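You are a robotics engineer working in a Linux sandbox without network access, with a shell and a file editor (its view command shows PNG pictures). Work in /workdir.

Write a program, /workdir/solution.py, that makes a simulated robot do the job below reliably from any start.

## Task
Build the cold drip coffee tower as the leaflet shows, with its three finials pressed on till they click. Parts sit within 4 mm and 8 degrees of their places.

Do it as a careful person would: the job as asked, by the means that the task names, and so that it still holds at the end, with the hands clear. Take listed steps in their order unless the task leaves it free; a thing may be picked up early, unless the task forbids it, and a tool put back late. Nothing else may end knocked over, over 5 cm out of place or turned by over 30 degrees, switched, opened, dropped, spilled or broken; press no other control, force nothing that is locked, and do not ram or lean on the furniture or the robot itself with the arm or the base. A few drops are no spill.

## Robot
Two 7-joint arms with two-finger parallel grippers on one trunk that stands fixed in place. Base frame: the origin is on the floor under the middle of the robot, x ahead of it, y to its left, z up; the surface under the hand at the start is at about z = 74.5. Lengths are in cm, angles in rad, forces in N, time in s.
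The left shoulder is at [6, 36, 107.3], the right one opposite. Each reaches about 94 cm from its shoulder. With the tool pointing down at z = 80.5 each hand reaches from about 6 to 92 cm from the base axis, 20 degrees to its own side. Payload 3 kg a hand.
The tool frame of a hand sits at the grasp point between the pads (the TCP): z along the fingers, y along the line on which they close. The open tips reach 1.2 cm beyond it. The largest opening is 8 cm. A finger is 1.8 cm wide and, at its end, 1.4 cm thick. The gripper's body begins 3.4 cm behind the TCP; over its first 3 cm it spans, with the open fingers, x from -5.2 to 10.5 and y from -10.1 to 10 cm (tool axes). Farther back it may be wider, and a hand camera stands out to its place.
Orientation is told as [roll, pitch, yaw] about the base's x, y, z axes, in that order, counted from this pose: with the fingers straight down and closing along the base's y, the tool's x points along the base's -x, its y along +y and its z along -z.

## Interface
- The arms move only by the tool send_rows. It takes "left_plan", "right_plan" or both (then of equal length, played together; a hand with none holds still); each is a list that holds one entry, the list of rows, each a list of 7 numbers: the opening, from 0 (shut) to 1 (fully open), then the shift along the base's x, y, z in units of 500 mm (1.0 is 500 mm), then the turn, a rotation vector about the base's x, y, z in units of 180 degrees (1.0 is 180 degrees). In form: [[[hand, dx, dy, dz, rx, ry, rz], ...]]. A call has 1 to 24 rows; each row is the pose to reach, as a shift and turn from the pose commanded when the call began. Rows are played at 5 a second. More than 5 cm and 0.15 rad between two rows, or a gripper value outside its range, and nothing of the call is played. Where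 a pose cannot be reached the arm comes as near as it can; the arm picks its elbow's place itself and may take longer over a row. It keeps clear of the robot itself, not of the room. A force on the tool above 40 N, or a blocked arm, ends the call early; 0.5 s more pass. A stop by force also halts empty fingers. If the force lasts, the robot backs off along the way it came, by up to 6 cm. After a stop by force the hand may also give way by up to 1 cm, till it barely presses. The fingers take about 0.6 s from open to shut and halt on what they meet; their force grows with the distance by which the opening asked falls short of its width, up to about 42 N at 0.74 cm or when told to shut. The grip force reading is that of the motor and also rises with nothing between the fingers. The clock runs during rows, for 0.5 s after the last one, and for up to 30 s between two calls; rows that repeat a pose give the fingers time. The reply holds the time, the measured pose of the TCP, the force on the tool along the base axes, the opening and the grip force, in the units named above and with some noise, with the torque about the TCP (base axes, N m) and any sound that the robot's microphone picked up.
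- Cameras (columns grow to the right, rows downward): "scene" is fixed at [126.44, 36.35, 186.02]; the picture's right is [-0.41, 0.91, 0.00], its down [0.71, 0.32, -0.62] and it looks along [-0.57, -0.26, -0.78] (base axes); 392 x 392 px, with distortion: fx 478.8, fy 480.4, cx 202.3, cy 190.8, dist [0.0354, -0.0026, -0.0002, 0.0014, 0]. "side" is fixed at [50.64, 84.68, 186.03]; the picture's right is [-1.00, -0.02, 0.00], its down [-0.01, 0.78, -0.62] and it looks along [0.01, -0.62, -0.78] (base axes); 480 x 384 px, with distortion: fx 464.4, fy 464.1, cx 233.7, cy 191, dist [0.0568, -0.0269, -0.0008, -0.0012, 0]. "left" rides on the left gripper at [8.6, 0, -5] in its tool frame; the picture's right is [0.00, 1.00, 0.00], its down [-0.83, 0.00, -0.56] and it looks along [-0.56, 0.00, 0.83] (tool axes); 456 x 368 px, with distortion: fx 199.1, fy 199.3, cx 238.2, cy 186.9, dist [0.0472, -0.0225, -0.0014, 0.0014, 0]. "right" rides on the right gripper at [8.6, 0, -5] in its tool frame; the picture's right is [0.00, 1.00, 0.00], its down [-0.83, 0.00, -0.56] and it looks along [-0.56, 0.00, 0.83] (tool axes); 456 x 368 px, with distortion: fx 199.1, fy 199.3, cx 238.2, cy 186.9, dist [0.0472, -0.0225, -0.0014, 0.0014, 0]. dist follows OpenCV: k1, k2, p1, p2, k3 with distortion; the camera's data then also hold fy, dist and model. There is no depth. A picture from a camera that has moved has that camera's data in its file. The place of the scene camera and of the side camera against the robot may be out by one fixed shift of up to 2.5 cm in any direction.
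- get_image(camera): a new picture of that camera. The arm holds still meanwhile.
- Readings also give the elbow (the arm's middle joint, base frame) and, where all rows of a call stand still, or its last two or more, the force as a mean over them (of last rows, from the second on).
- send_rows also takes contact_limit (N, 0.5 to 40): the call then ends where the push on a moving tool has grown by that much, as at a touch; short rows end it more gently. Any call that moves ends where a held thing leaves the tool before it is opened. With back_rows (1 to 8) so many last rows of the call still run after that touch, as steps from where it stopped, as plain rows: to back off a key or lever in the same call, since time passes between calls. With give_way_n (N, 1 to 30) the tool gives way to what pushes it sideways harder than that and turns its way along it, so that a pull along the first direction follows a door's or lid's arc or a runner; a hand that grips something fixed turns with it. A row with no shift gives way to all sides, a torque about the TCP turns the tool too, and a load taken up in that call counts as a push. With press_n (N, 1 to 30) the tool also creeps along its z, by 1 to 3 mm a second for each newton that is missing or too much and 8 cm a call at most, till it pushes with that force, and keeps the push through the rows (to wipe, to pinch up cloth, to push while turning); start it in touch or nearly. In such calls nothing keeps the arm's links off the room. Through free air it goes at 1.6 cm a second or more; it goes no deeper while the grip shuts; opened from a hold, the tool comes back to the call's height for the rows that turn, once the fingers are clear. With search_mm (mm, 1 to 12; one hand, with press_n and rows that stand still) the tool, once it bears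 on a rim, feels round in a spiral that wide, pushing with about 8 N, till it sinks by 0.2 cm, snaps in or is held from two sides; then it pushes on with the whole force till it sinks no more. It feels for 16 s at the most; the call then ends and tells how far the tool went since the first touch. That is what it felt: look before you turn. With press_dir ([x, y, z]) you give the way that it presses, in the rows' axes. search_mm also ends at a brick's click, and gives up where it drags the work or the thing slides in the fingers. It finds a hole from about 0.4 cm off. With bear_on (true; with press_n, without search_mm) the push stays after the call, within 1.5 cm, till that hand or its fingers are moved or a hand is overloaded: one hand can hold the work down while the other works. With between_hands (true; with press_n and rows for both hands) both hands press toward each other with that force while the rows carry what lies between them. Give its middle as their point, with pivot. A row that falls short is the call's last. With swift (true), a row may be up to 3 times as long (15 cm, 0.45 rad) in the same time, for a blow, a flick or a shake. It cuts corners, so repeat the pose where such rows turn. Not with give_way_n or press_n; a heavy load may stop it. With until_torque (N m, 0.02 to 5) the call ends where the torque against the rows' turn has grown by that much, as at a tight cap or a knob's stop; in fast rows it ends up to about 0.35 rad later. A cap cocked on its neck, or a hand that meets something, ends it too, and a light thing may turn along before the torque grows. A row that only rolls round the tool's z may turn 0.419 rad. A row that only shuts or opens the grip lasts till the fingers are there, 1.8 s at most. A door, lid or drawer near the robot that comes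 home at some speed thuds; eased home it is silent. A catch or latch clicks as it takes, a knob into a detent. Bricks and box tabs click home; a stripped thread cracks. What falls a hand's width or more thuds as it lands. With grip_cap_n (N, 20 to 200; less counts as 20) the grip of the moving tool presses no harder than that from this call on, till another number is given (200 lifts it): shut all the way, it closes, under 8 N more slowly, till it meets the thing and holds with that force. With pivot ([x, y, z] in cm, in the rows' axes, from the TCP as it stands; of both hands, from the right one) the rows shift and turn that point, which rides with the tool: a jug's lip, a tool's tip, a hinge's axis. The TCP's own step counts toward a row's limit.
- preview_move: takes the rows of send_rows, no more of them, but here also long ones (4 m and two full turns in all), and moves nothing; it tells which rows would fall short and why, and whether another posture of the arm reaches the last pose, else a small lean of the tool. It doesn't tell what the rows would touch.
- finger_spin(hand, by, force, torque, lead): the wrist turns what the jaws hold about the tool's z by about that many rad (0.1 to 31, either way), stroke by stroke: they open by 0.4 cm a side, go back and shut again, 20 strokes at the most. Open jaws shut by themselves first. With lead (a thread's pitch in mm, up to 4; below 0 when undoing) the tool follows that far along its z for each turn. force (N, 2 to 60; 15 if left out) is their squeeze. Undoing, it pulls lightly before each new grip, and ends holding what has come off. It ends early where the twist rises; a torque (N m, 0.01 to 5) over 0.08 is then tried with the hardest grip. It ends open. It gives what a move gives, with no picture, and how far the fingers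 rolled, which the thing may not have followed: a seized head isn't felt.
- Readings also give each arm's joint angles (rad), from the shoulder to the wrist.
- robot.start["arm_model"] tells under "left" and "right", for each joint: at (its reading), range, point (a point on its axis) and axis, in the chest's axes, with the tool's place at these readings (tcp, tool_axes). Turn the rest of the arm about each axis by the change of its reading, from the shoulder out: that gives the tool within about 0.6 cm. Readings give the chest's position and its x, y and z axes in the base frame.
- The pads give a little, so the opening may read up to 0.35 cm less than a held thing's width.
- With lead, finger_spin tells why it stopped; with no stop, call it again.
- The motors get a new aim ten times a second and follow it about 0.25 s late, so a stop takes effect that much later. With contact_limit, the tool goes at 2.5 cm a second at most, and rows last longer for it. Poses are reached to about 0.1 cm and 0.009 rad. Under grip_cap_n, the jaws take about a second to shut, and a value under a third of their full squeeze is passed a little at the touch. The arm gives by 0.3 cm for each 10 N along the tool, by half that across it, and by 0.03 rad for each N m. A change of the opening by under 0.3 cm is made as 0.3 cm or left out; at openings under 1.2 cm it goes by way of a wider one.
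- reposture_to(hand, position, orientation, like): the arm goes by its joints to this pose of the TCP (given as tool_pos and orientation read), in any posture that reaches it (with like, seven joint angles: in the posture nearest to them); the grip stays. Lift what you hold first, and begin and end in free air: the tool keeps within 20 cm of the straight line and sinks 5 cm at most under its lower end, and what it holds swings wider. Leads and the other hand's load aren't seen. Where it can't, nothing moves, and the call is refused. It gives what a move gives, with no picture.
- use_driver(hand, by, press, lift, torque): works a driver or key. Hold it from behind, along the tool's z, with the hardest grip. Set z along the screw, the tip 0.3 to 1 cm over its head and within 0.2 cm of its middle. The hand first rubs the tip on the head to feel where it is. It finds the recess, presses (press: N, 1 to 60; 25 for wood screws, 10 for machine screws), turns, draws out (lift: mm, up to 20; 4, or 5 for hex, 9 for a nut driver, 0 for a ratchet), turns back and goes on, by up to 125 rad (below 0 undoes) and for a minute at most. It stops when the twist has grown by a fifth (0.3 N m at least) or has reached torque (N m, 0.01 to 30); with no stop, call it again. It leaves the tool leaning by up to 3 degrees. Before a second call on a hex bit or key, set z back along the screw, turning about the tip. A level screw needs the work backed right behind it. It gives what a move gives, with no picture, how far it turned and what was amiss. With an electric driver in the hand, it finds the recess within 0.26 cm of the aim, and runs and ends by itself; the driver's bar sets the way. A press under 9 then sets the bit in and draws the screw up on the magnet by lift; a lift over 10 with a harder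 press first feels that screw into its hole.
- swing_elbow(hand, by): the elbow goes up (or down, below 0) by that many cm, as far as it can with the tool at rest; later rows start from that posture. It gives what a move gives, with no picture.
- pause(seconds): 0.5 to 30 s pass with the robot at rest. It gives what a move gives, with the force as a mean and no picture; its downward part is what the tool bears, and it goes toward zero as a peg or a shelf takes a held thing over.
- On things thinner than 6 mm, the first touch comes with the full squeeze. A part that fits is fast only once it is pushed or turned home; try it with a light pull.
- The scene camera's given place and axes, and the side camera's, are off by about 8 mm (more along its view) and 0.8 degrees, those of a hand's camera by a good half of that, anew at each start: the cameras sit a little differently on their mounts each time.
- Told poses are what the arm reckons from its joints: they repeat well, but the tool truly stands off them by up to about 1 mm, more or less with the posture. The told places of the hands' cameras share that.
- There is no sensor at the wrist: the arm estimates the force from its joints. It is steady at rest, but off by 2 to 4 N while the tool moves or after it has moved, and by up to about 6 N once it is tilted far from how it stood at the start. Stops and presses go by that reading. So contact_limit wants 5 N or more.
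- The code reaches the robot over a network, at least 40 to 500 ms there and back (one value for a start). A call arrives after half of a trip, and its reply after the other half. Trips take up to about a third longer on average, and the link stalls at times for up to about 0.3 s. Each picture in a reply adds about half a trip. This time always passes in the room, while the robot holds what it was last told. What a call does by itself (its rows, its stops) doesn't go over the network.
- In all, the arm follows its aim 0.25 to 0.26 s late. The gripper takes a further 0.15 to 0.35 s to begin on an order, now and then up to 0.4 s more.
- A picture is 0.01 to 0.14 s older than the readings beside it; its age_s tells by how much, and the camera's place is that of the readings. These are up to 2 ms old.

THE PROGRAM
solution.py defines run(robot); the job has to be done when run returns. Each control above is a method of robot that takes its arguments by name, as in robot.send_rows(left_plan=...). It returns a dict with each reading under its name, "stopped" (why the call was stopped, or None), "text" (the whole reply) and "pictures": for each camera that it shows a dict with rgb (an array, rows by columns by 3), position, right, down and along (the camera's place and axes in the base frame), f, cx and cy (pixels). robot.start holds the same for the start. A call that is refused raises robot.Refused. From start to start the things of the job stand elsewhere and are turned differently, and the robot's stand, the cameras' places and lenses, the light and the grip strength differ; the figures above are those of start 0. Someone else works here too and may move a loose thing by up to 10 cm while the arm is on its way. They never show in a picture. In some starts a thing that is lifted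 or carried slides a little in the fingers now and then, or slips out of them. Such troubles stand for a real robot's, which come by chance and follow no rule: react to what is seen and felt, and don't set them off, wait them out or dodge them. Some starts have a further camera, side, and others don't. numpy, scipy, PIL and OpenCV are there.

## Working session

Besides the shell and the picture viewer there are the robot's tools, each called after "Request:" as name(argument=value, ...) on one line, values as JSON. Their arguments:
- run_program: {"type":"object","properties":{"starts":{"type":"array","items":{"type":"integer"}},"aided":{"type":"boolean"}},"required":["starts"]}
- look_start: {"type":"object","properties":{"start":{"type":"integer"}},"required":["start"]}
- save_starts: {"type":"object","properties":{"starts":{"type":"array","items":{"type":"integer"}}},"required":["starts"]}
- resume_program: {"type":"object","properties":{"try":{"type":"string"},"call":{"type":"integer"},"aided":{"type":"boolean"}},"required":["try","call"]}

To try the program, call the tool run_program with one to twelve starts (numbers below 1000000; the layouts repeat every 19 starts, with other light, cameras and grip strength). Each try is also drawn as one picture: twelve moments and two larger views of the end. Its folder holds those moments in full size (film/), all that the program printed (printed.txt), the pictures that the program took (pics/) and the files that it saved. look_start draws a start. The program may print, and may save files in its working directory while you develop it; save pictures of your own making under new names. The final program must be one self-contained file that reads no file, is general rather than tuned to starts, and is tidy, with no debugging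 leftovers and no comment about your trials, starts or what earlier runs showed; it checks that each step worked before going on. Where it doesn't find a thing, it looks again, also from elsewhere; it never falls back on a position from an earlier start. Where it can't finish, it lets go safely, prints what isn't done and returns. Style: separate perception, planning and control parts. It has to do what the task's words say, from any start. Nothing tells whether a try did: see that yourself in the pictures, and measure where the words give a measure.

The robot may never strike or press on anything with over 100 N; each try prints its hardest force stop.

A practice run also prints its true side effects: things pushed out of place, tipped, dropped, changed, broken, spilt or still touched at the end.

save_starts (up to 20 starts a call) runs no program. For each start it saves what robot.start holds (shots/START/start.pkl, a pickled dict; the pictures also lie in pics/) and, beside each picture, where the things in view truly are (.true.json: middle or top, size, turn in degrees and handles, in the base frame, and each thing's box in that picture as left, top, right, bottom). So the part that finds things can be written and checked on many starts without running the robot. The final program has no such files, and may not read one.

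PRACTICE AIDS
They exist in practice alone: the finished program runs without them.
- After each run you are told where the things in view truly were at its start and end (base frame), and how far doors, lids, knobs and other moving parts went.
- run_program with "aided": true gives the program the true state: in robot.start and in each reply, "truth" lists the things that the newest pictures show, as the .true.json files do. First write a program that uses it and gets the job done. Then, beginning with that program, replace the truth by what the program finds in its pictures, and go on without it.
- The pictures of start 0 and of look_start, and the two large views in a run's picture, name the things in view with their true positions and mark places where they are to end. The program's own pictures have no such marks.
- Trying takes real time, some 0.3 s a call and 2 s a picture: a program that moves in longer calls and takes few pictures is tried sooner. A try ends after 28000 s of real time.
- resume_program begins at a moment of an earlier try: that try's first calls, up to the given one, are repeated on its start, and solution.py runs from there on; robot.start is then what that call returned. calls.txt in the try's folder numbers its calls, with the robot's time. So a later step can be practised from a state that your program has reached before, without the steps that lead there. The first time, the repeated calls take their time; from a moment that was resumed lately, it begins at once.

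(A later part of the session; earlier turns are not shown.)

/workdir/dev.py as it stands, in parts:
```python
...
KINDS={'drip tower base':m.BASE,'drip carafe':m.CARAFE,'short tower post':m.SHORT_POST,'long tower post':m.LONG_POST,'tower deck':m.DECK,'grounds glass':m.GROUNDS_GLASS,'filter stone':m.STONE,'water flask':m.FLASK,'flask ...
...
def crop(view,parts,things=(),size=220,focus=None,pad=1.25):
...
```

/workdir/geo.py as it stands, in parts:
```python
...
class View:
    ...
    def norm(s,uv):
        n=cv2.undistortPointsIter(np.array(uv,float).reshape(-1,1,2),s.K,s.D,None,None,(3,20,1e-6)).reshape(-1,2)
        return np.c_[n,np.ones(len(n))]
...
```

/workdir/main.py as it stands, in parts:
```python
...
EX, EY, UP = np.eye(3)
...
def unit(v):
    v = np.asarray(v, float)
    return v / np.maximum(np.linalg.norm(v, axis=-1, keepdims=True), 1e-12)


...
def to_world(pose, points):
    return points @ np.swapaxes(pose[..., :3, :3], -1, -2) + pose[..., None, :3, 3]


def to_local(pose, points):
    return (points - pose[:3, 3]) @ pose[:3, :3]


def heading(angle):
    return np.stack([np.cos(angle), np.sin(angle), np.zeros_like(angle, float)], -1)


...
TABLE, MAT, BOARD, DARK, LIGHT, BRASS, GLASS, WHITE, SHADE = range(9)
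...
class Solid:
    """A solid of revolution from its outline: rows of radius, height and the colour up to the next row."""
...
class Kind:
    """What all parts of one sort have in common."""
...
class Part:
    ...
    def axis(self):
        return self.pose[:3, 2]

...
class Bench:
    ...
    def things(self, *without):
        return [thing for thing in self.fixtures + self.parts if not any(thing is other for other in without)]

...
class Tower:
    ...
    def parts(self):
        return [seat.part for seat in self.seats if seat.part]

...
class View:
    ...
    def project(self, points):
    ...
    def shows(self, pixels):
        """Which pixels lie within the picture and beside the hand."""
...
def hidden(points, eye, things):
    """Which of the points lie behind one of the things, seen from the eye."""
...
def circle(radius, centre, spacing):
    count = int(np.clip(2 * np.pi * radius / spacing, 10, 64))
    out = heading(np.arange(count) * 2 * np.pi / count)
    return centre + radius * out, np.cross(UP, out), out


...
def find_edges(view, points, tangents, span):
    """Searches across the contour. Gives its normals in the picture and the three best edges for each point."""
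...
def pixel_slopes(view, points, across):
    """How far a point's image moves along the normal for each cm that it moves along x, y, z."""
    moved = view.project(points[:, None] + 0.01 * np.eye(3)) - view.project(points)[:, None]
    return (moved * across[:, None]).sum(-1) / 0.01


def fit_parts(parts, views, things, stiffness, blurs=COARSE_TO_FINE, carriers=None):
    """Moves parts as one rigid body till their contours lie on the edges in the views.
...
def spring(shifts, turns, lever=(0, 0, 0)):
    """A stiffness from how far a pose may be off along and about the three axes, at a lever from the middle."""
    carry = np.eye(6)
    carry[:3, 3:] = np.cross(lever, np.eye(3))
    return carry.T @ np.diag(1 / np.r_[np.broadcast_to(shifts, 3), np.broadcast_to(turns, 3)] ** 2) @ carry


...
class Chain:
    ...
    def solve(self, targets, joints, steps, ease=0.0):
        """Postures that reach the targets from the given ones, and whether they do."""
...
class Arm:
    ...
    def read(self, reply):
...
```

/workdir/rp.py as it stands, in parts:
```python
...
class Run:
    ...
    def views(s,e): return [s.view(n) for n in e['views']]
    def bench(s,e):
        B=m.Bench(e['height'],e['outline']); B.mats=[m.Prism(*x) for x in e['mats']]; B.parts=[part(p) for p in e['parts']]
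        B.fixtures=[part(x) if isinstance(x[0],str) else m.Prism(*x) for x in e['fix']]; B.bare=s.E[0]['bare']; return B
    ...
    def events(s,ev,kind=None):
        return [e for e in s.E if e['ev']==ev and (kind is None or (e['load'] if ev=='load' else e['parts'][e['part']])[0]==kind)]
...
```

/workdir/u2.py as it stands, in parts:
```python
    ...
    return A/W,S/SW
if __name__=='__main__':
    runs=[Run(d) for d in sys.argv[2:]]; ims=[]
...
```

View /workdir/v/a.png

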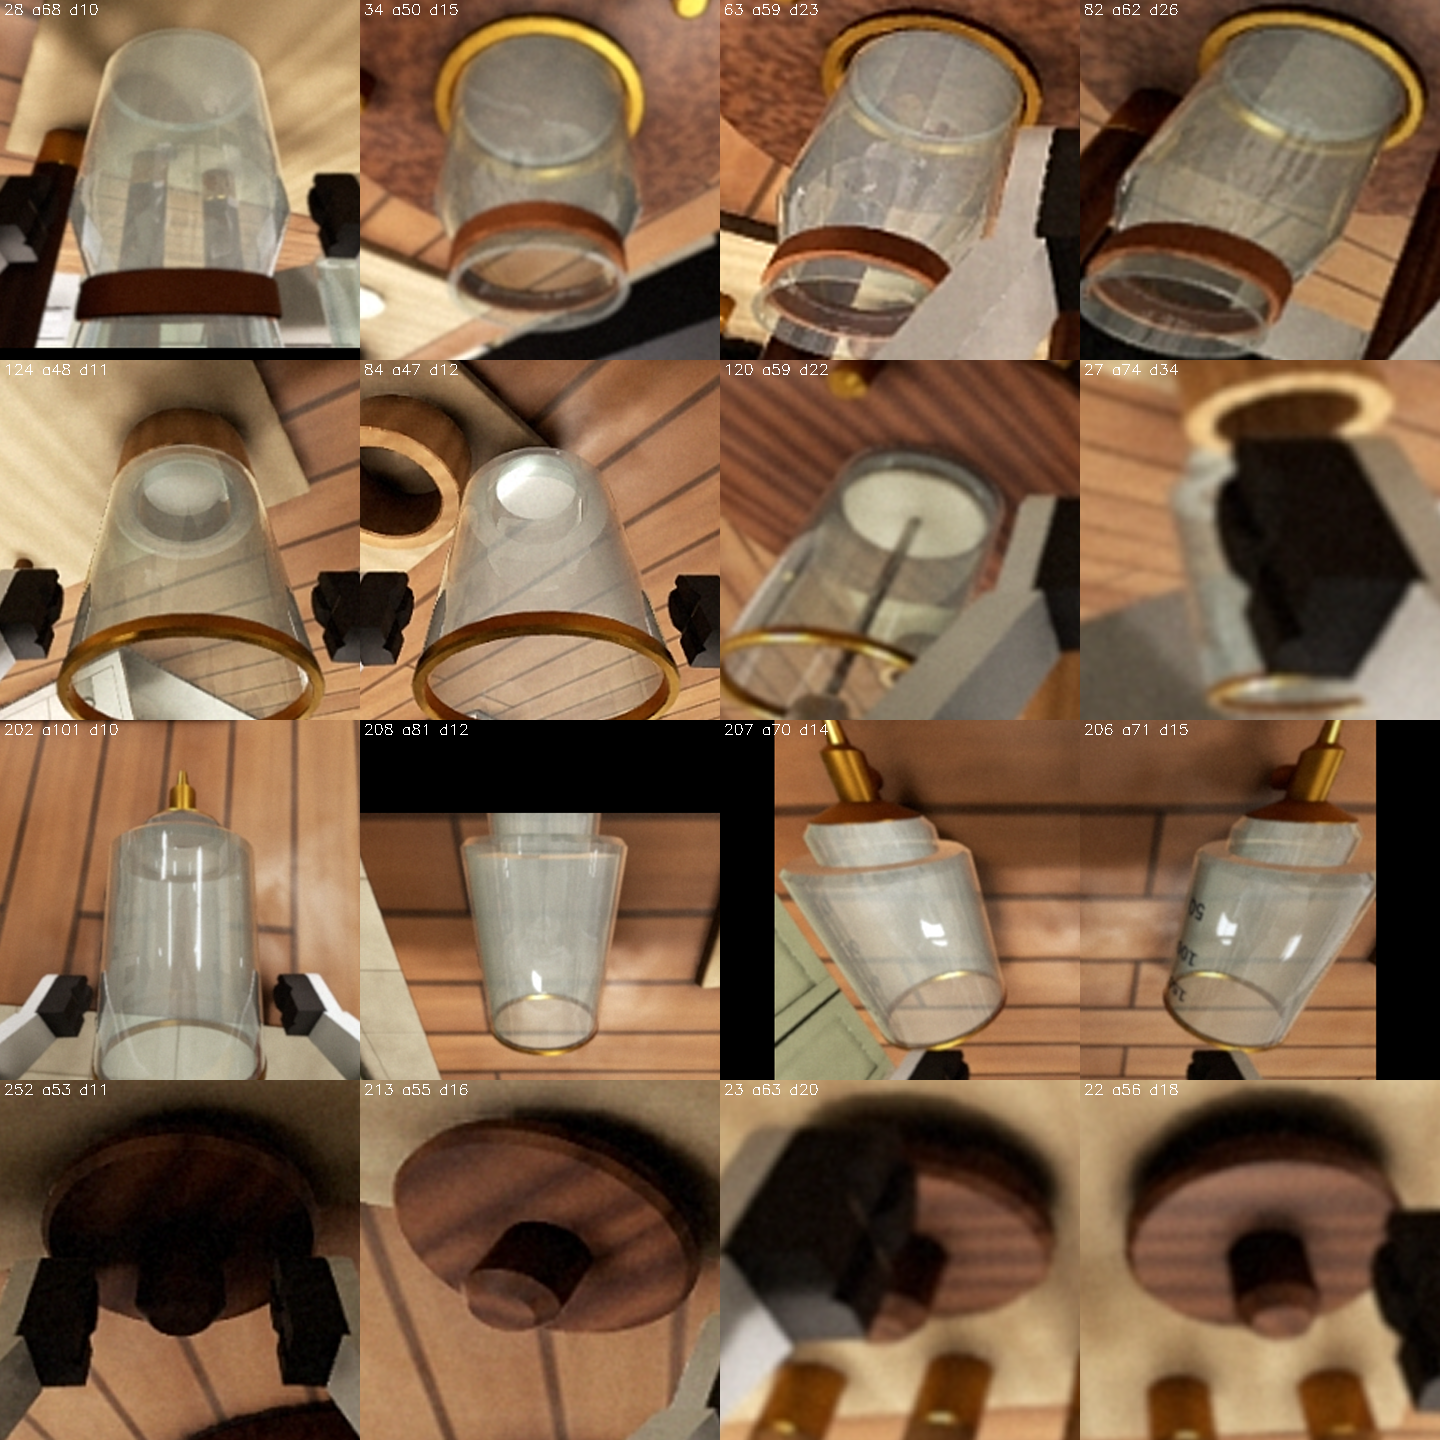

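```bash
cd /workdir && cat > u5.py <<'E'
from rp import *
import sys
from main import *
def lab_contour(kind,eye,spacing):
    solid=kind.solids[0]; n=len(solid.corners); P=[];T=[];W=[]
    off,bearing=max(np.hypot(*eye[:2]),1e-6),np.arctan2(eye[1],eye[0])
    for k,(radius,height) in enumerate(solid.corners):
        normal,before=solid.normals[k],solid.normals[k-1]; bend=before[0]*normal[1]-before[1]*normal[0]
        if radius>0 and (bend>0.1 or solid.colours[k]!=solid.colours[k-1]):
            at,along,out=circle(radius,height*UP,spacing)
            facing=[((q[0]*out+q[1]*UP)*(eye-at)).sum(1)>0 for q in (normal,before)]
            crisp=bend>0.65 or solid.colours[k]!=solid.colours[k-1]
            s=facing[0]|facing[1] if crisp else facing[0]^facing[1]
            P.append(at[s]);T.append(along[s]);W.append(np.tile(np.eye(n)[k],(s.sum(),1)))
        length=np.linalg.norm(solid.sides[k])
        if solid.real[k] and normal[0]>0.3 and length>0.3:
            count=max(1,round(length/spacing)); u=(np.arange(count)+.5)/count
            radii,heights=(solid.corners[k]+np.outer(u,solid.sides[k])).T
            c=(radii-normal[1]*(eye[2]-heights)/normal[0])/off; ex=np.abs(c)<.95
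            for sg in(-1,1):
                out=heading(bearing+sg*np.arccos(c[ex])); P.append(radii[ex,None]*out+heights[ex,None]*UP); T.append((solid.sides[k,0]*out+solid.sides[k,1]*UP)/length)
                W.append(np.outer(1-u[ex],np.eye(n)[k])+np.outer(u[ex],np.eye(n)[(k+1)%n]))
    return map(np.concatenate,(P,T,W))
def tune(name,outline,runs,ties=(),rounds=7,fixed=()):
    cases=[]
    for R in runs:
        C=R.events('confirm',name)
        for e in C:
            if len(e['views'])<4 or (e is not C[-1] and len(C[C.index(e)+1]['views'])>len(e['views'])) : continue
            B=R.bench(e); p=B.parts[e['part']]; V=R.views(e); old=p.kind
            t=min([t for t in V[0].truth if KINDS.get(t['name']) is old]+[dict(centre=[0,0,0])],key=lambda t:np.linalg.norm(p.centre-t['centre']))
            pose=p.pose.copy()
            if np.linalg.norm(p.centre-t['centre'])<1 and p.axis[2]>.999 and old is GROUNDS_GLASS: pose[2,3]=t['centre'][2]-4.4
            cases.append([pose,V,B.things(p)])
    O=np.array(outline,float); O0=O.copy(); n=len(O); print(name,len(cases))
    for it in range(rounds):
        blur=[2,1.5,1.2,1,.8,.7,.7,.7,.7,.7][it]; K=Kind(name,[Solid(O)]); H=np.zeros((2*n,2*n)); g=np.zeros(2*n); shares=[]; cnt=np.zeros((n,2))
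        for c in cases:
            pose,V,th=c; up=pose[2,2]>.999
            mo,sh=fit_parts([Part(K,pose)],V,th,spring([.3,.3,.003],1e-4) if up else spring(.3,.05),(blur,blur)); c[0]=pose=mo@pose; shares.append(sh)
            for v in V:
                sp=max(.15,3*np.linalg.norm(v.eye-pose[:3,3])/v.focal[0]); P,T,W=lab_contour(K,to_local(pose,v.eye),sp)
                Wd=to_world(pose,P); s=v.shows(v.project(Wd)); s[s]=~hidden(Wd[s],v.eye,[Part(K,pose)]+th)
                if not s.any(): continue
                P,T,W,Wd=P[s],T[s],W[s],Wd[s]
                ac,of,st=find_edges(v,Wd,T@pose[:3,:3].T,np.ceil(2.5*blur)); sl=pixel_slopes(v,Wd,ac)@pose[:3,:3]
                J=np.c_[W*(sl*unit(P*[1,1,0])).sum(1)[:,None],W*sl[:,2:]]
                li=st*np.exp(-.5*(of/blur)**2); w=li/(li.sum(1,keepdims=True)+.15)
                H+=(J.T*w.sum(1))@J; g+=J.T@(w*of).sum(1); cnt+=np.c_[W.T@li.max(1),W.sum(0)]
        pr=np.full(2*n,30.); pr[:n][O[:,0]==0]=1e9
        for i in fixed: pr[i if i>=0 else n-i-1]=1e9
        H+=np.diag(pr); x=(O-O0)[:,:2].T.ravel(); g-=pr*x
        for k in range(n):
            for a in(0,1):
                if O0[k,a]==O0[(k+1)%n,a]:
                    d=np.zeros(2*n); d[a*n+k]=1; d[a*n+(k+1)%n]=-1; H+=1e7*np.outer(d,d); g-=1e7*d*(d@x)
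        O[:,:2]+=1.3*np.linalg.solve(H,g).reshape(2,n).T*(np.array(1.0)/1.3 if it>rounds-2 else 1); O[O0[:,0]==0,0]=0
        if it in(0,rounds-1): print(np.round(shares,2))
    print(', '.join(f'({r:.2f},{z:.2f})[{c[0]/max(c[1],1):.1f}/{c[1]:.0f}]' for (r,z,_),c in zip(O,cnt)))
    return K,cases
G,Bo,Br,Wh=GLASS,BOARD,BRASS,WHITE
OUT=dict(
CARAFE=[(0,0,G),(2.8,0,G),(3,.2,G),(3,5,G),(2.2,6.5,Bo),(2.4,6.5,Bo),(2.4,7.1,Bo),(2.15,7.1,G),(2.35,7.6,G),(2.12,7.6,G),(1.95,7.09,Bo),(1.95,6.5,G),(0,6.5,G)],
GROUNDS_GLASS=[(0,0,Wh),(.35,0,Wh),(.35,.7,Wh),(1.5,1.3,G),(1.7,1.5,G),(1.7,2.6,G),(2.6,2.6,G),(2.8,2.8,G),(2.8,8.65,Br),(2.85,8.65,Br),(2.85,8.95,Br),(2.55,8.95,Br),(2.55,8.65,G),(0,8.65,G)],
FLASK=[(0,0,Br),(.2,0,Br),(.2,.9,Br),(.55,.95,Br),(.55,2.2,Br),(1.5,2.7,G),(1.7,2.9,G),(1.7,4,G),(2.8,4,G),(3,4.2,G),(3,11.65,Br),(3.05,11.65,Br),(3.05,11.95,Br),(2.75,11.95,Br),(2.75,11.65,G),(0,11.65,G)],
LID=[(0,0,Bo),(2.6,0,Bo),(2.6,.8,Bo),(3.1,.8,Bo),(3.1,1.15,Bo),(2.95,1.3,Bo),(.85,1.3,Bo),(.85,2.75,Bo),(.6,3,Bo),(0,3,Bo)],
FINIAL=[(0,.5,SHADE),(.5,.5,SHADE),(.5,0,Br),(1,0,Br),(1,1.2,Br),(.9,1.58,Br),(.68,1.87,Br),(.36,2.05,Br),(0,2.1,Br)],
STONE=[(0,0,Wh),(2.35,0,Wh),(2.35,.4,Wh),(.15,.4,G),(.15,6,G),(.65,6,G),(.65,7.2,G),(0,7.2,G)],
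SHORT_POST=[(0,0,Br),(1,0,Br),(1,1.3,DARK),(1,10.5,DARK),(.45,10.5,Br),(.45,12.7,Br),(0,12.7,Br)],
LONG_POST=[(0,0,Br),(1,0,Br),(1,1.3,LIGHT),(1,12.2,LIGHT),(.45,12.2,Br),(.45,13.9,Br),(0,13.9,Br)],
DECK=[(2,0,Bo),(7.7,0,Bo),(7.7,.8,Bo),(2,.8,Bo)],
)
if __name__=='__main__':
    from u1 import overlay
    runs=[Run(d) for d in sys.argv[2:]]; ims=[]
    for name in sys.argv[1].split(','):
        K,cases=tune(name,OUT[name],runs); pose,V,th=cases[-1]
        ims.append(np.vstack([crop(v,[Part(K,pose)],th,size=400,pad=1.3) for v in V[-3:]]))
    cv2.imwrite('v/a.png',np.hstack(ims))
E
OMP_NUM_THREADS=1 python u5.py CARAFE,GROUNDS_GLASS,FLASK,LID 010_start12 010_start4
```

```text
CARAFE 2
[0.65 0.75]
[0.52 0.65]
(0.00,0.00)[0.0/0], (2.80,0.00)[0.0/0], (3.00,0.21)[0.6/401], (3.00,4.92)[0.6/351], (2.32,6.46)[0.7/277], (2.33,6.46)[0.8/229], (2.33,7.11)[0.5/282], (2.16,7.11)[0.5/187], (2.32,7.63)[0.6/392], (2.09,7.63)[0.5/349], (1.93,7.32)[0.4/260], (1.93,6.62)[0.6/195], (0.00,6.62)[0.0/0]
GROUNDS_GLASS 2
[0.85 0.84]
[0.77 0.76]
(0.00,0.00)[0.0/0], (0.35,0.00)[0.0/0], (0.35,0.70)[0.0/0], (1.50,1.30)[0.0/0], (1.70,1.50)[0.0/0], (1.70,2.60)[0.0/0], (2.60,2.60)[0.0/0], (2.79,2.82)[0.7/434], (2.79,8.60)[0.7/424], (2.79,8.60)[0.8/221], (2.79,8.90)[0.8/503], (2.57,8.90)[0.8/480], (2.57,8.61)[0.8/370], (0.00,8.61)[0.0/0]
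FLASK 4
[0.55 0.62 0.66 0.74]
[0.41 0.5  0.55 0.61]
(0.00,0.05)[0.0/0], (0.21,0.05)[0.7/50], (0.21,0.84)[0.5/35], (0.57,1.02)[0.7/143], (0.57,2.36)[0.7/67], (1.31,2.70)[0.3/140], (1.62,2.86)[0.6/253], (1.62,4.04)[0.2/34], (2.80,4.04)[0.5/294], (3.00,4.25)[0.5/1026], (3.00,11.60)[0.5/1063], (2.99,11.60)[0.0/0], (2.99,11.83)[0.5/693], (2.77,11.83)[0.6/544], (2.77,11.76)[0.6/491], (0.00,11.76)[0.0/0]
LID 2
[0.69 0.73]
[0.59 0.63]
(0.00,0.23)[0.0/0], (2.70,0.23)[0.4/101], (2.70,0.80)[0.0/0], (3.08,0.80)[0.6/247], (3.08,1.15)[0.7/238], (2.90,1.36)[0.6/573], (0.88,1.36)[0.6/64], (0.88,2.62)[0.6/171], (0.60,2.95)[0.6/203], (0.00,2.95)[0.0/0]
```

View /workdir/v/a.png

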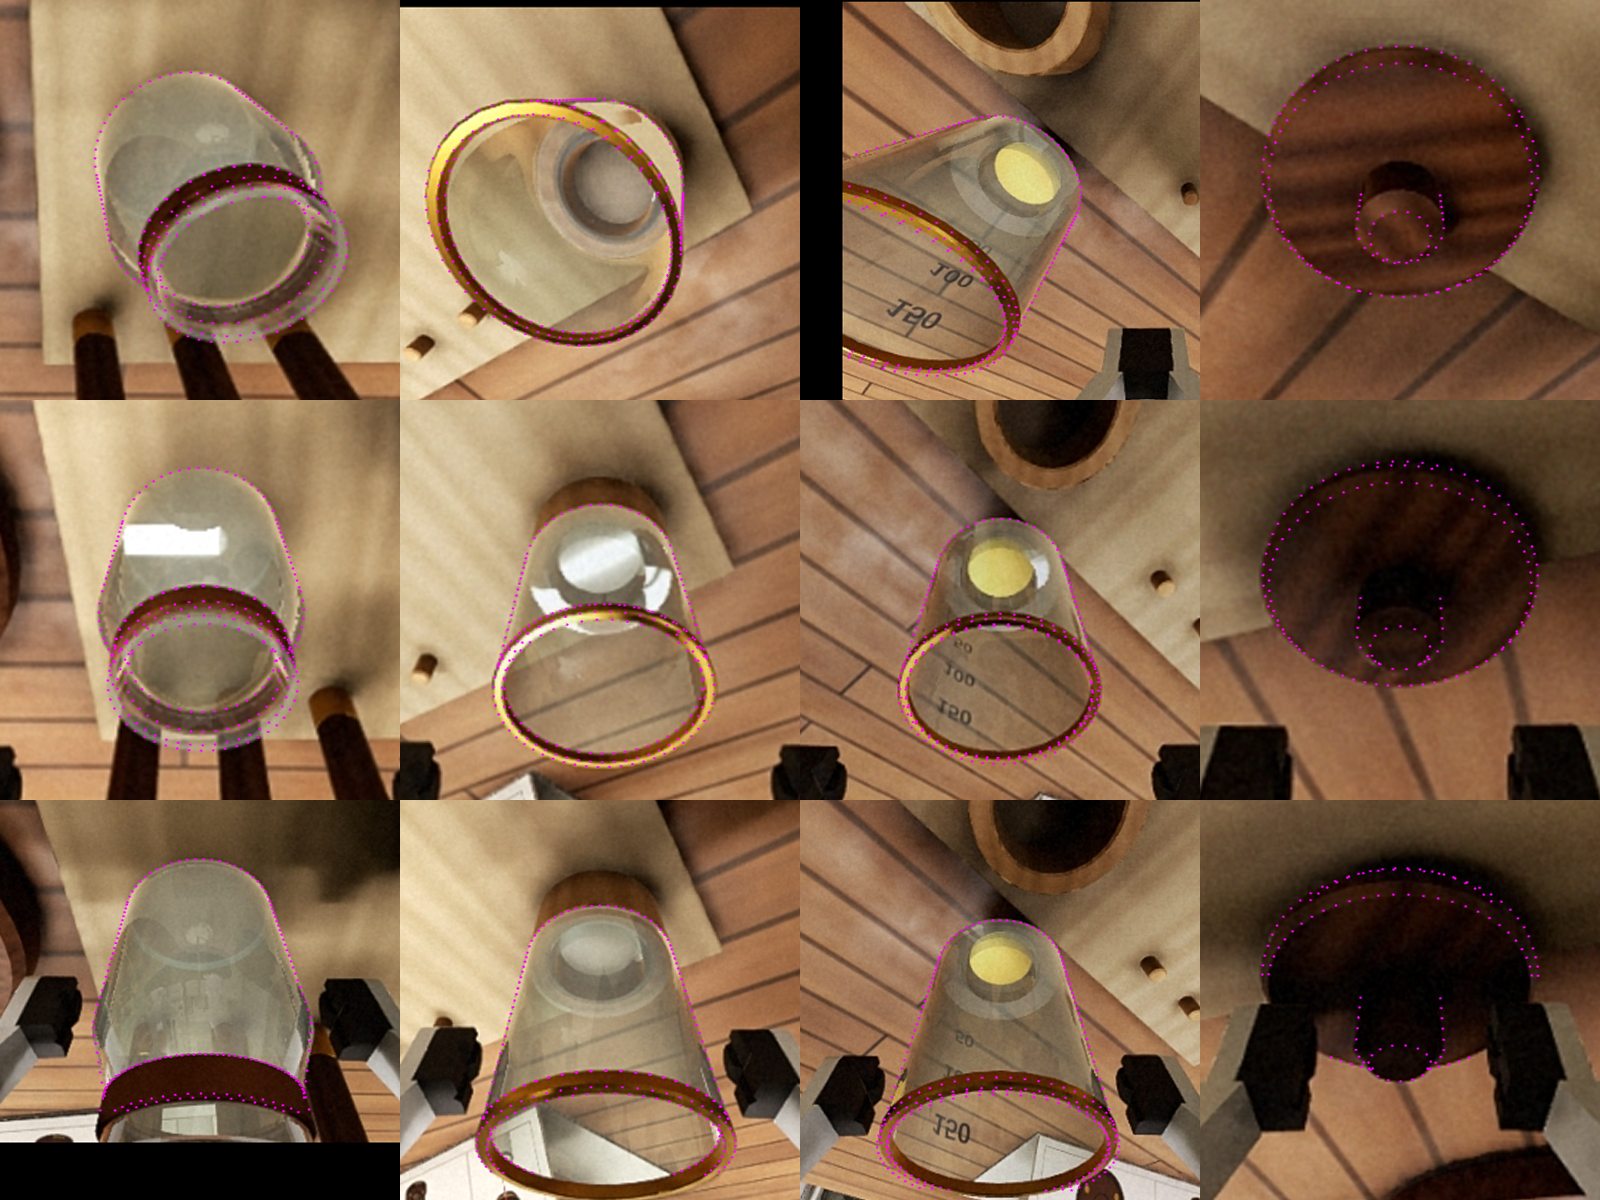

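```bash
cd /workdir && python - <<'E'
import re
s=open('u5.py').read()
a=s.index("CARAFE=[");b=s.index("FINIAL=[")
s=s[:a]+'''CARAFE=[(0,0,G),(2.8,0,G),(3,.2,G),(3,4.92,G),(2.33,6.46,Bo),(2.33,7.11,Bo),(2.16,7.11,G),(2.32,7.6,G),(2.1,7.6,G),(1.93,7.2,Bo),(1.93,6.55,G),(0,6.55,G)],
GROUNDS_GLASS=[(0,0,Wh),(.35,0,Wh),(.35,.7,Wh),(1.4,1.3,G),(1.65,1.5,G),(1.65,2.6,G),(2.6,2.6,G),(2.8,2.8,G),(2.8,8.6,Br),(2.8,8.9,Br),(2.57,8.9,Br),(2.57,8.6,G),(0,8.6,G)],
FLASK=[(0,0,Br),(.2,0,Br),(.2,.85,Br),(.55,1,Br),(.55,2.3,Br),(1.35,2.7,G),(1.65,2.9,G),(1.65,4,G),(2.8,4,G),(3,4.2,G),(3,11.6,Br),(3,11.9,Br),(2.77,11.9,Br),(2.77,11.6,G),(0,11.6,G)],
LID=[(0,0,Bo),(2.65,0,Bo),(2.65,.8,Bo),(3.1,.8,Bo),(3.1,1.15,Bo),(2.9,1.36,Bo),(.88,1.36,Bo),(.88,2.65,Bo),(.6,2.97,Bo),(0,2.97,Bo)],
'''+s[b:]
s=s.replace("spring([.3,.3,.003],1e-4)","spring([.3,.3,float(os.environ.get('ZS',.003))],1e-4)").replace("print(np.round(shares,2))","print(np.round(shares,2),[round(float(c[0][2,3]),2) for c in cases])")
open('u5.py','w').write(s)
E
ZS=.2 OMP_NUM_THREADS=1 python u5.py FLASK,FINIAL,STONE,SHORT_POST,LONG_POST,DECK 010_start12 010_start4; python - <<'E'
from rp import *
R=Run('010_start4')
print({t['name']:t['size'] for t in R.V[3]['truth']+R.V[12]['truth']})
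print([[ (t['centre'],t['yaw']) for t in R.V[n]['truth'] if 'base' in t['name']] for n in (0,9,17,18,19,20)])
print([R.V[n]['pic']['position'] for n in (17,18)])
E
```

```text
FLASK 4
[0.61 0.64 0.68 0.86] [74.39, 77.5, 77.5, 74.35]
[0.46 0.49 0.56 0.73] [74.42, 77.55, 77.49, 74.36]
(0.00,0.06)[0.0/0], (0.19,0.06)[0.6/48], (0.19,0.82)[0.6/35], (0.57,1.03)[0.7/143], (0.57,2.37)[0.7/67], (1.21,2.67)[0.3/130], (1.60,2.86)[0.6/248], (1.60,4.04)[0.2/33], (2.79,4.04)[0.5/297], (3.00,4.25)[0.5/1026], (3.00,11.58)[0.5/944], (3.00,11.87)[0.6/692], (2.78,11.87)[0.7/550], (2.78,11.58)[0.6/390], (0.00,11.58)[0.0/0]
FINIAL 8
[0.83 0.75 0.77 0.73 0.72 0.76 0.86 0.86] [75.52, 75.34, 75.33, 74.23, 74.3, 75.38, 75.33, 75.48]
[0.72 0.64 0.71 0.56 0.54 0.65 0.8  0.78] [75.63, 75.42, 75.42, 74.38, 74.37, 75.41, 75.4, 75.57]
(0.00,0.50)[0.0/0], (0.50,0.50)[0.0/0], (0.50,0.04)[0.6/157], (0.98,0.04)[0.7/995], (0.98,1.27)[0.7/594], (0.85,1.55)[0.7/213], (0.66,1.80)[0.7/169], (0.22,2.08)[0.8/46], (0.00,2.10)[0.0/0]
STONE 2
[0.81 0.82] [75.51, 75.54]
[0.81 0.77] [75.49, 75.5]
(0.00,0.41)[0.0/0], (2.35,0.41)[0.9/224], (2.35,0.46)[0.8/575], (0.20,0.46)[0.7/333], (0.20,6.19)[0.8/209], (0.70,6.19)[0.7/130], (0.70,7.09)[0.7/214], (0.00,7.09)[0.0/0]
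SHORT_POST 7
[0.75 0.82 0.85 0.85 0.81 0.84 0.83] [75.45, 75.52, 75.54, 75.52, 75.47, 75.45, 75.53]
[0.53 0.74 0.78 0.81 0.72 0.69 0.77] [75.43, 75.5, 75.49, 75.48, 75.46, 75.46, 75.48]
(0.00,0.12)[0.0/0], (0.98,0.12)[0.7/380], (0.98,1.73)[0.8/1217], (0.98,10.52)[0.7/1330], (0.49,10.52)[0.6/367], (0.49,12.62)[0.7/262], (0.00,12.62)[0.0/0]
LONG_POST 6
[0.77 0.76 0.77 0.83 0.85 0.84] [75.43, 75.41, 75.39, 75.41, 75.35, 75.39]
[0.65 0.64 0.65 0.78 0.75 0.77] [75.37, 75.36, 75.37, 75.31, 75.32, 75.3]
(0.00,0.13)[0.0/0], (0.98,0.13)[0.7/308], (0.98,1.70)[0.7/1109], (0.98,12.21)[0.7/1130], (0.48,12.21)[0.5/229], (0.48,13.83)[0.6/272], (0.00,13.83)[0.0/0]
DECK 4
[0.73 0.71 0.79 0.77] [76.57, 76.59, 76.66, 76.54]
[0.58 0.51 0.63 0.62] [76.59, 76.61, 76.72, 76.59]
(2.02,0.11)[0.5/424], (7.66,0.11)[0.5/191], (7.66,0.80)[0.6/753], (2.02,0.80)[0.6/744]
{'drip tower base': [17.6, 17.6, 3.7], 'drip carafe': [6.0, 6.0, 7.6], 'short tower post': [2.0, 2.0, 12.7], 'long tower post': [2.0, 2.0, 13.9], 'tower deck': [15.4, 15.4, 0.8], 'grounds glass': [5.6, 5.6, 8.8], 'filter stone': [4.7, 4.7, 7.2], 'water flask': [6.0, 6.0, 11.8], 'flask lid': [6.2, 6.2, 3.0], 'finial': [2.0, 2.0, 2.1]}
[[([57.9, 5.8, 76.3], 63.0)], [([57.9, 5.8, 76.3], 63.0)], [([57.9, 5.8, 76.3], 63.0)], [([62.6, 10.0, 76.3], 61.0)], [([62.6, 10.0, 76.3], 61.0)], [([62.6, 10.0, 76.3], 61.0)]]
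[array([ 61.48,  -6.67, 115.07]), array([48.62,  1.64, 86.34])]
```

View /workdir/v/a.png

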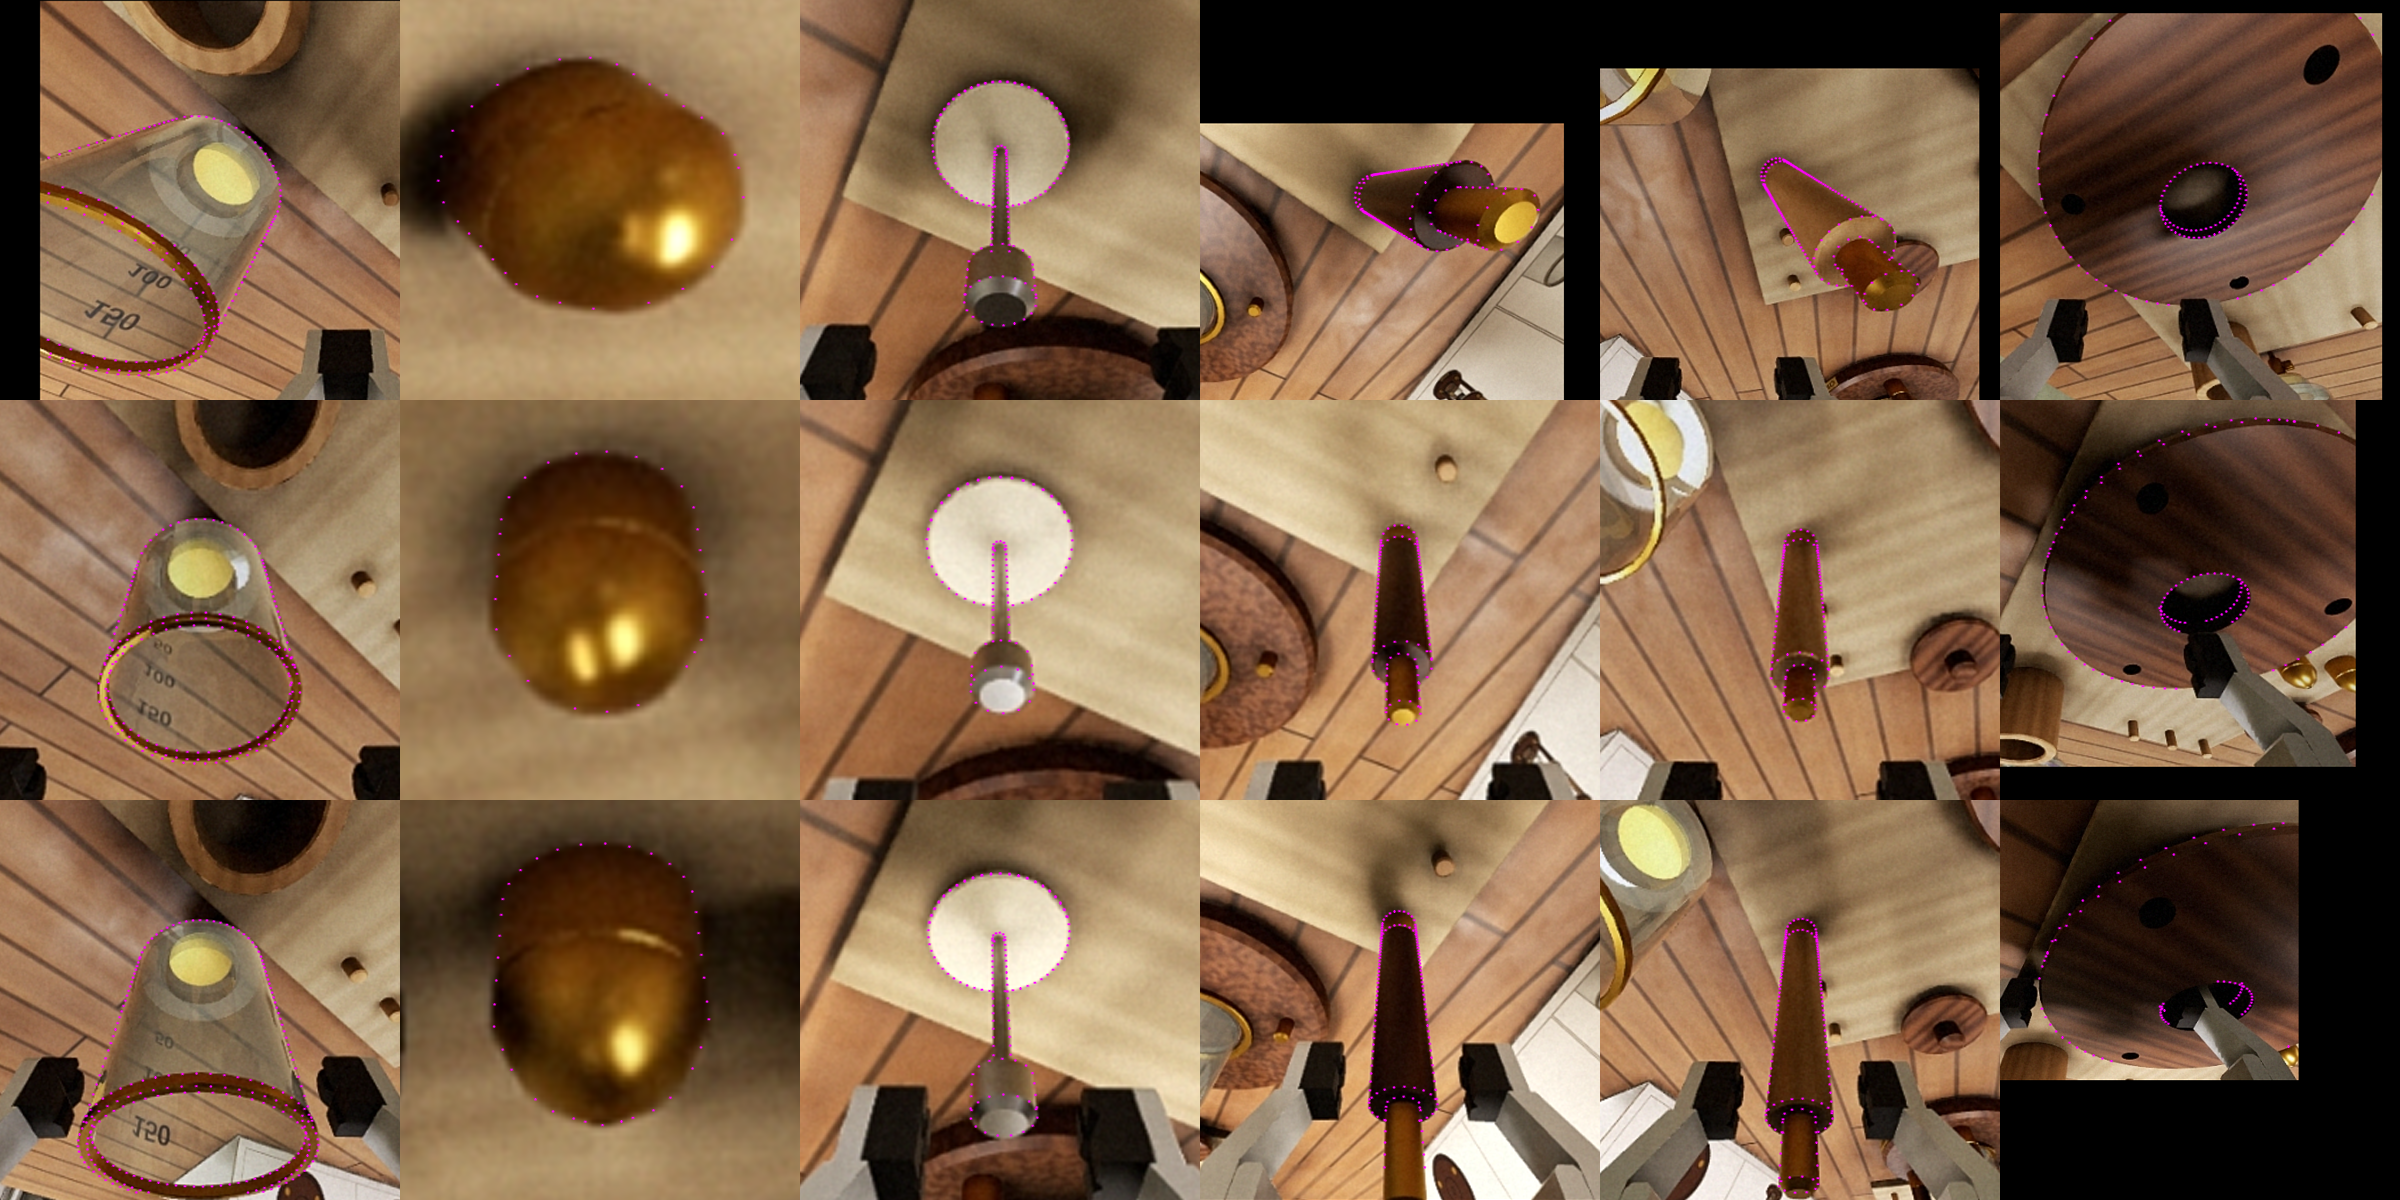

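```bash
cd /workdir && python - <<'E'
s=open('u5.py').read()
a=s.index("FINIAL=[");b=s.index(")\nif __name__")
s=s[:a]+'''FINIAL=[(0,.5,SHADE),(.5,.5,SHADE),(.5,0,Br),(1,0,Br),(1,1.25,Br),(.95,1.26,Br),(.85,1.6,Br),(.64,1.88,Br),(.35,2.06,Br),(0,2.12,Br)],
STONE=[(0,0,Wh),(2.35,0,Wh),(2.35,.4,Wh),(2.25,.5,Wh),(.2,.5,G),(.2,6.2,G),(.7,6.2,G),(.7,7,G),(.5,7.2,G),(0,7.2,G)],
SHORT_POST=[(0,0,Br),(1,0,Br),(1,1.65,DARK),(1,10.5,DARK),(.49,10.5,Br),(.49,12.4,Br),(.3,12.7,Br),(0,12.7,Br)],
LONG_POST=[(0,0,Br),(1,0,Br),(1,1.65,LIGHT),(1,12.2,LIGHT),(.49,12.2,Br),(.49,13.6,Br),(.3,13.9,Br),(0,13.9,Br)],
DECK=[(2,0,Bo),(7.7,0,Bo),(7.7,.68,Bo),(7.58,.8,Bo),(2,.8,Bo)],
'''+s[b:]
s=s.replace("tune(name,OUT[name],runs)","tune(name,OUT[name],runs,fixed=dict(FINIAL=[-4],STONE=[-9],SHORT_POST=[-4],LONG_POST=[-4],DECK=[-5],LID=[-9],CARAFE=[-8]).get(name,()))").replace("for v in V[-3:]","for v in V[-2:]").replace("size=400","size=300")
open('u5.py','w').write(s)
E
ZS=.2 OMP_NUM_THREADS=1 python u5.py CARAFE,LID,FINIAL,STONE,SHORT_POST,LONG_POST,DECK 010_start12 010_start4
```

```text
CARAFE 2
[0.69 0.78] [75.46, 75.55]
[0.49 0.64] [75.48, 75.58]
(0.00,0.00)[0.0/0], (2.80,0.00)[0.0/0], (2.99,0.19)[0.6/402], (2.99,4.92)[0.6/349], (2.34,6.45)[0.7/307], (2.34,7.11)[0.6/311], (2.16,7.11)[0.6/184], (2.32,7.60)[0.6/392], (2.08,7.60)[0.5/346], (1.93,7.32)[0.5/257], (1.93,6.60)[0.5/206], (0.00,6.60)[0.0/0]
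LID 2
[0.72 0.78] [75.5, 75.42]
[0.58 0.63] [75.52, 75.43]
(0.00,0.32)[0.0/0], (2.78,0.32)[0.4/128], (2.78,0.81)[0.0/0], (3.07,0.81)[0.6/245], (3.07,1.17)[0.8/238], (2.89,1.37)[0.6/574], (0.88,1.37)[0.6/65], (0.88,2.64)[0.6/298], (0.60,2.97)[0.6/202], (0.00,2.97)[0.0/0]
FINIAL 8
[0.81 0.74 0.76 0.71 0.69 0.74 0.84 0.84] [75.48, 75.38, 75.37, 74.3, 74.37, 75.36, 75.34, 75.49]
[0.67 0.54 0.62 0.53 0.46 0.62 0.71 0.68] [75.62, 75.46, 75.46, 74.47, 74.42, 75.41, 75.43, 75.61]
(0.00,0.50)[0.0/0], (0.50,0.50)[0.0/0], (0.50,0.00)[0.6/161], (0.98,0.00)[0.7/1005], (0.98,1.27)[0.5/1285], (0.95,1.26)[0.0/0], (0.84,1.52)[0.7/143], (0.67,1.76)[0.7/178], (0.32,1.98)[0.8/41], (0.00,2.09)[0.8/8]
STONE 2
[0.88 0.86] [75.58, 75.57]
[0.78 0.69] [75.59, 75.59]
(0.00,0.31)[0.0/0], (2.34,0.31)[0.9/225], (2.34,0.38)[0.8/210], (2.27,0.51)[0.6/565], (0.21,0.51)[0.8/325], (0.21,6.09)[0.8/201], (0.70,6.09)[0.7/130], (0.70,6.98)[0.7/174], (0.50,7.20)[0.7/120], (0.00,7.20)[0.0/0]
SHORT_POST 7
[0.77 0.85 0.88 0.88 0.83 0.86 0.87] [75.47, 75.55, 75.55, 75.56, 75.53, 75.47, 75.58]
[0.54 0.73 0.77 0.8  0.71 0.69 0.76] [75.5, 75.55, 75.57, 75.53, 75.54, 75.49, 75.6]
(0.00,0.05)[0.0/0], (0.98,0.05)[0.7/382], (0.98,1.67)[0.8/1228], (0.98,10.50)[0.7/1337], (0.49,10.50)[0.6/369], (0.49,12.54)[0.7/239], (0.32,12.74)[0.7/120], (0.00,12.74)[0.0/0]
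LONG_POST 6
[0.79 0.77 0.79 0.87 0.85 0.87] [75.46, 75.46, 75.45, 75.41, 75.39, 75.4]
[0.66 0.64 0.66 0.78 0.74 0.76] [75.41, 75.4, 75.4, 75.36, 75.35, 75.35]
(0.00,0.09)[0.0/0], (0.98,0.09)[0.7/310], (0.98,1.67)[0.7/1114], (0.98,12.20)[0.7/1132], (0.47,12.20)[0.5/214], (0.47,13.71)[0.7/127], (0.32,13.96)[0.6/132], (0.00,13.96)[0.0/0]
DECK 4
[0.77 0.73 0.83 0.81] [76.64, 76.64, 76.75, 76.62]
[0.63 0.56 0.73 0.71] [76.67, 76.67, 76.78, 76.65]
(2.02,0.07)[0.5/418], (7.67,0.07)[0.5/186], (7.67,0.65)[0.7/468], (7.55,0.80)[0.7/731], (2.02,0.80)[0.8/744]
```

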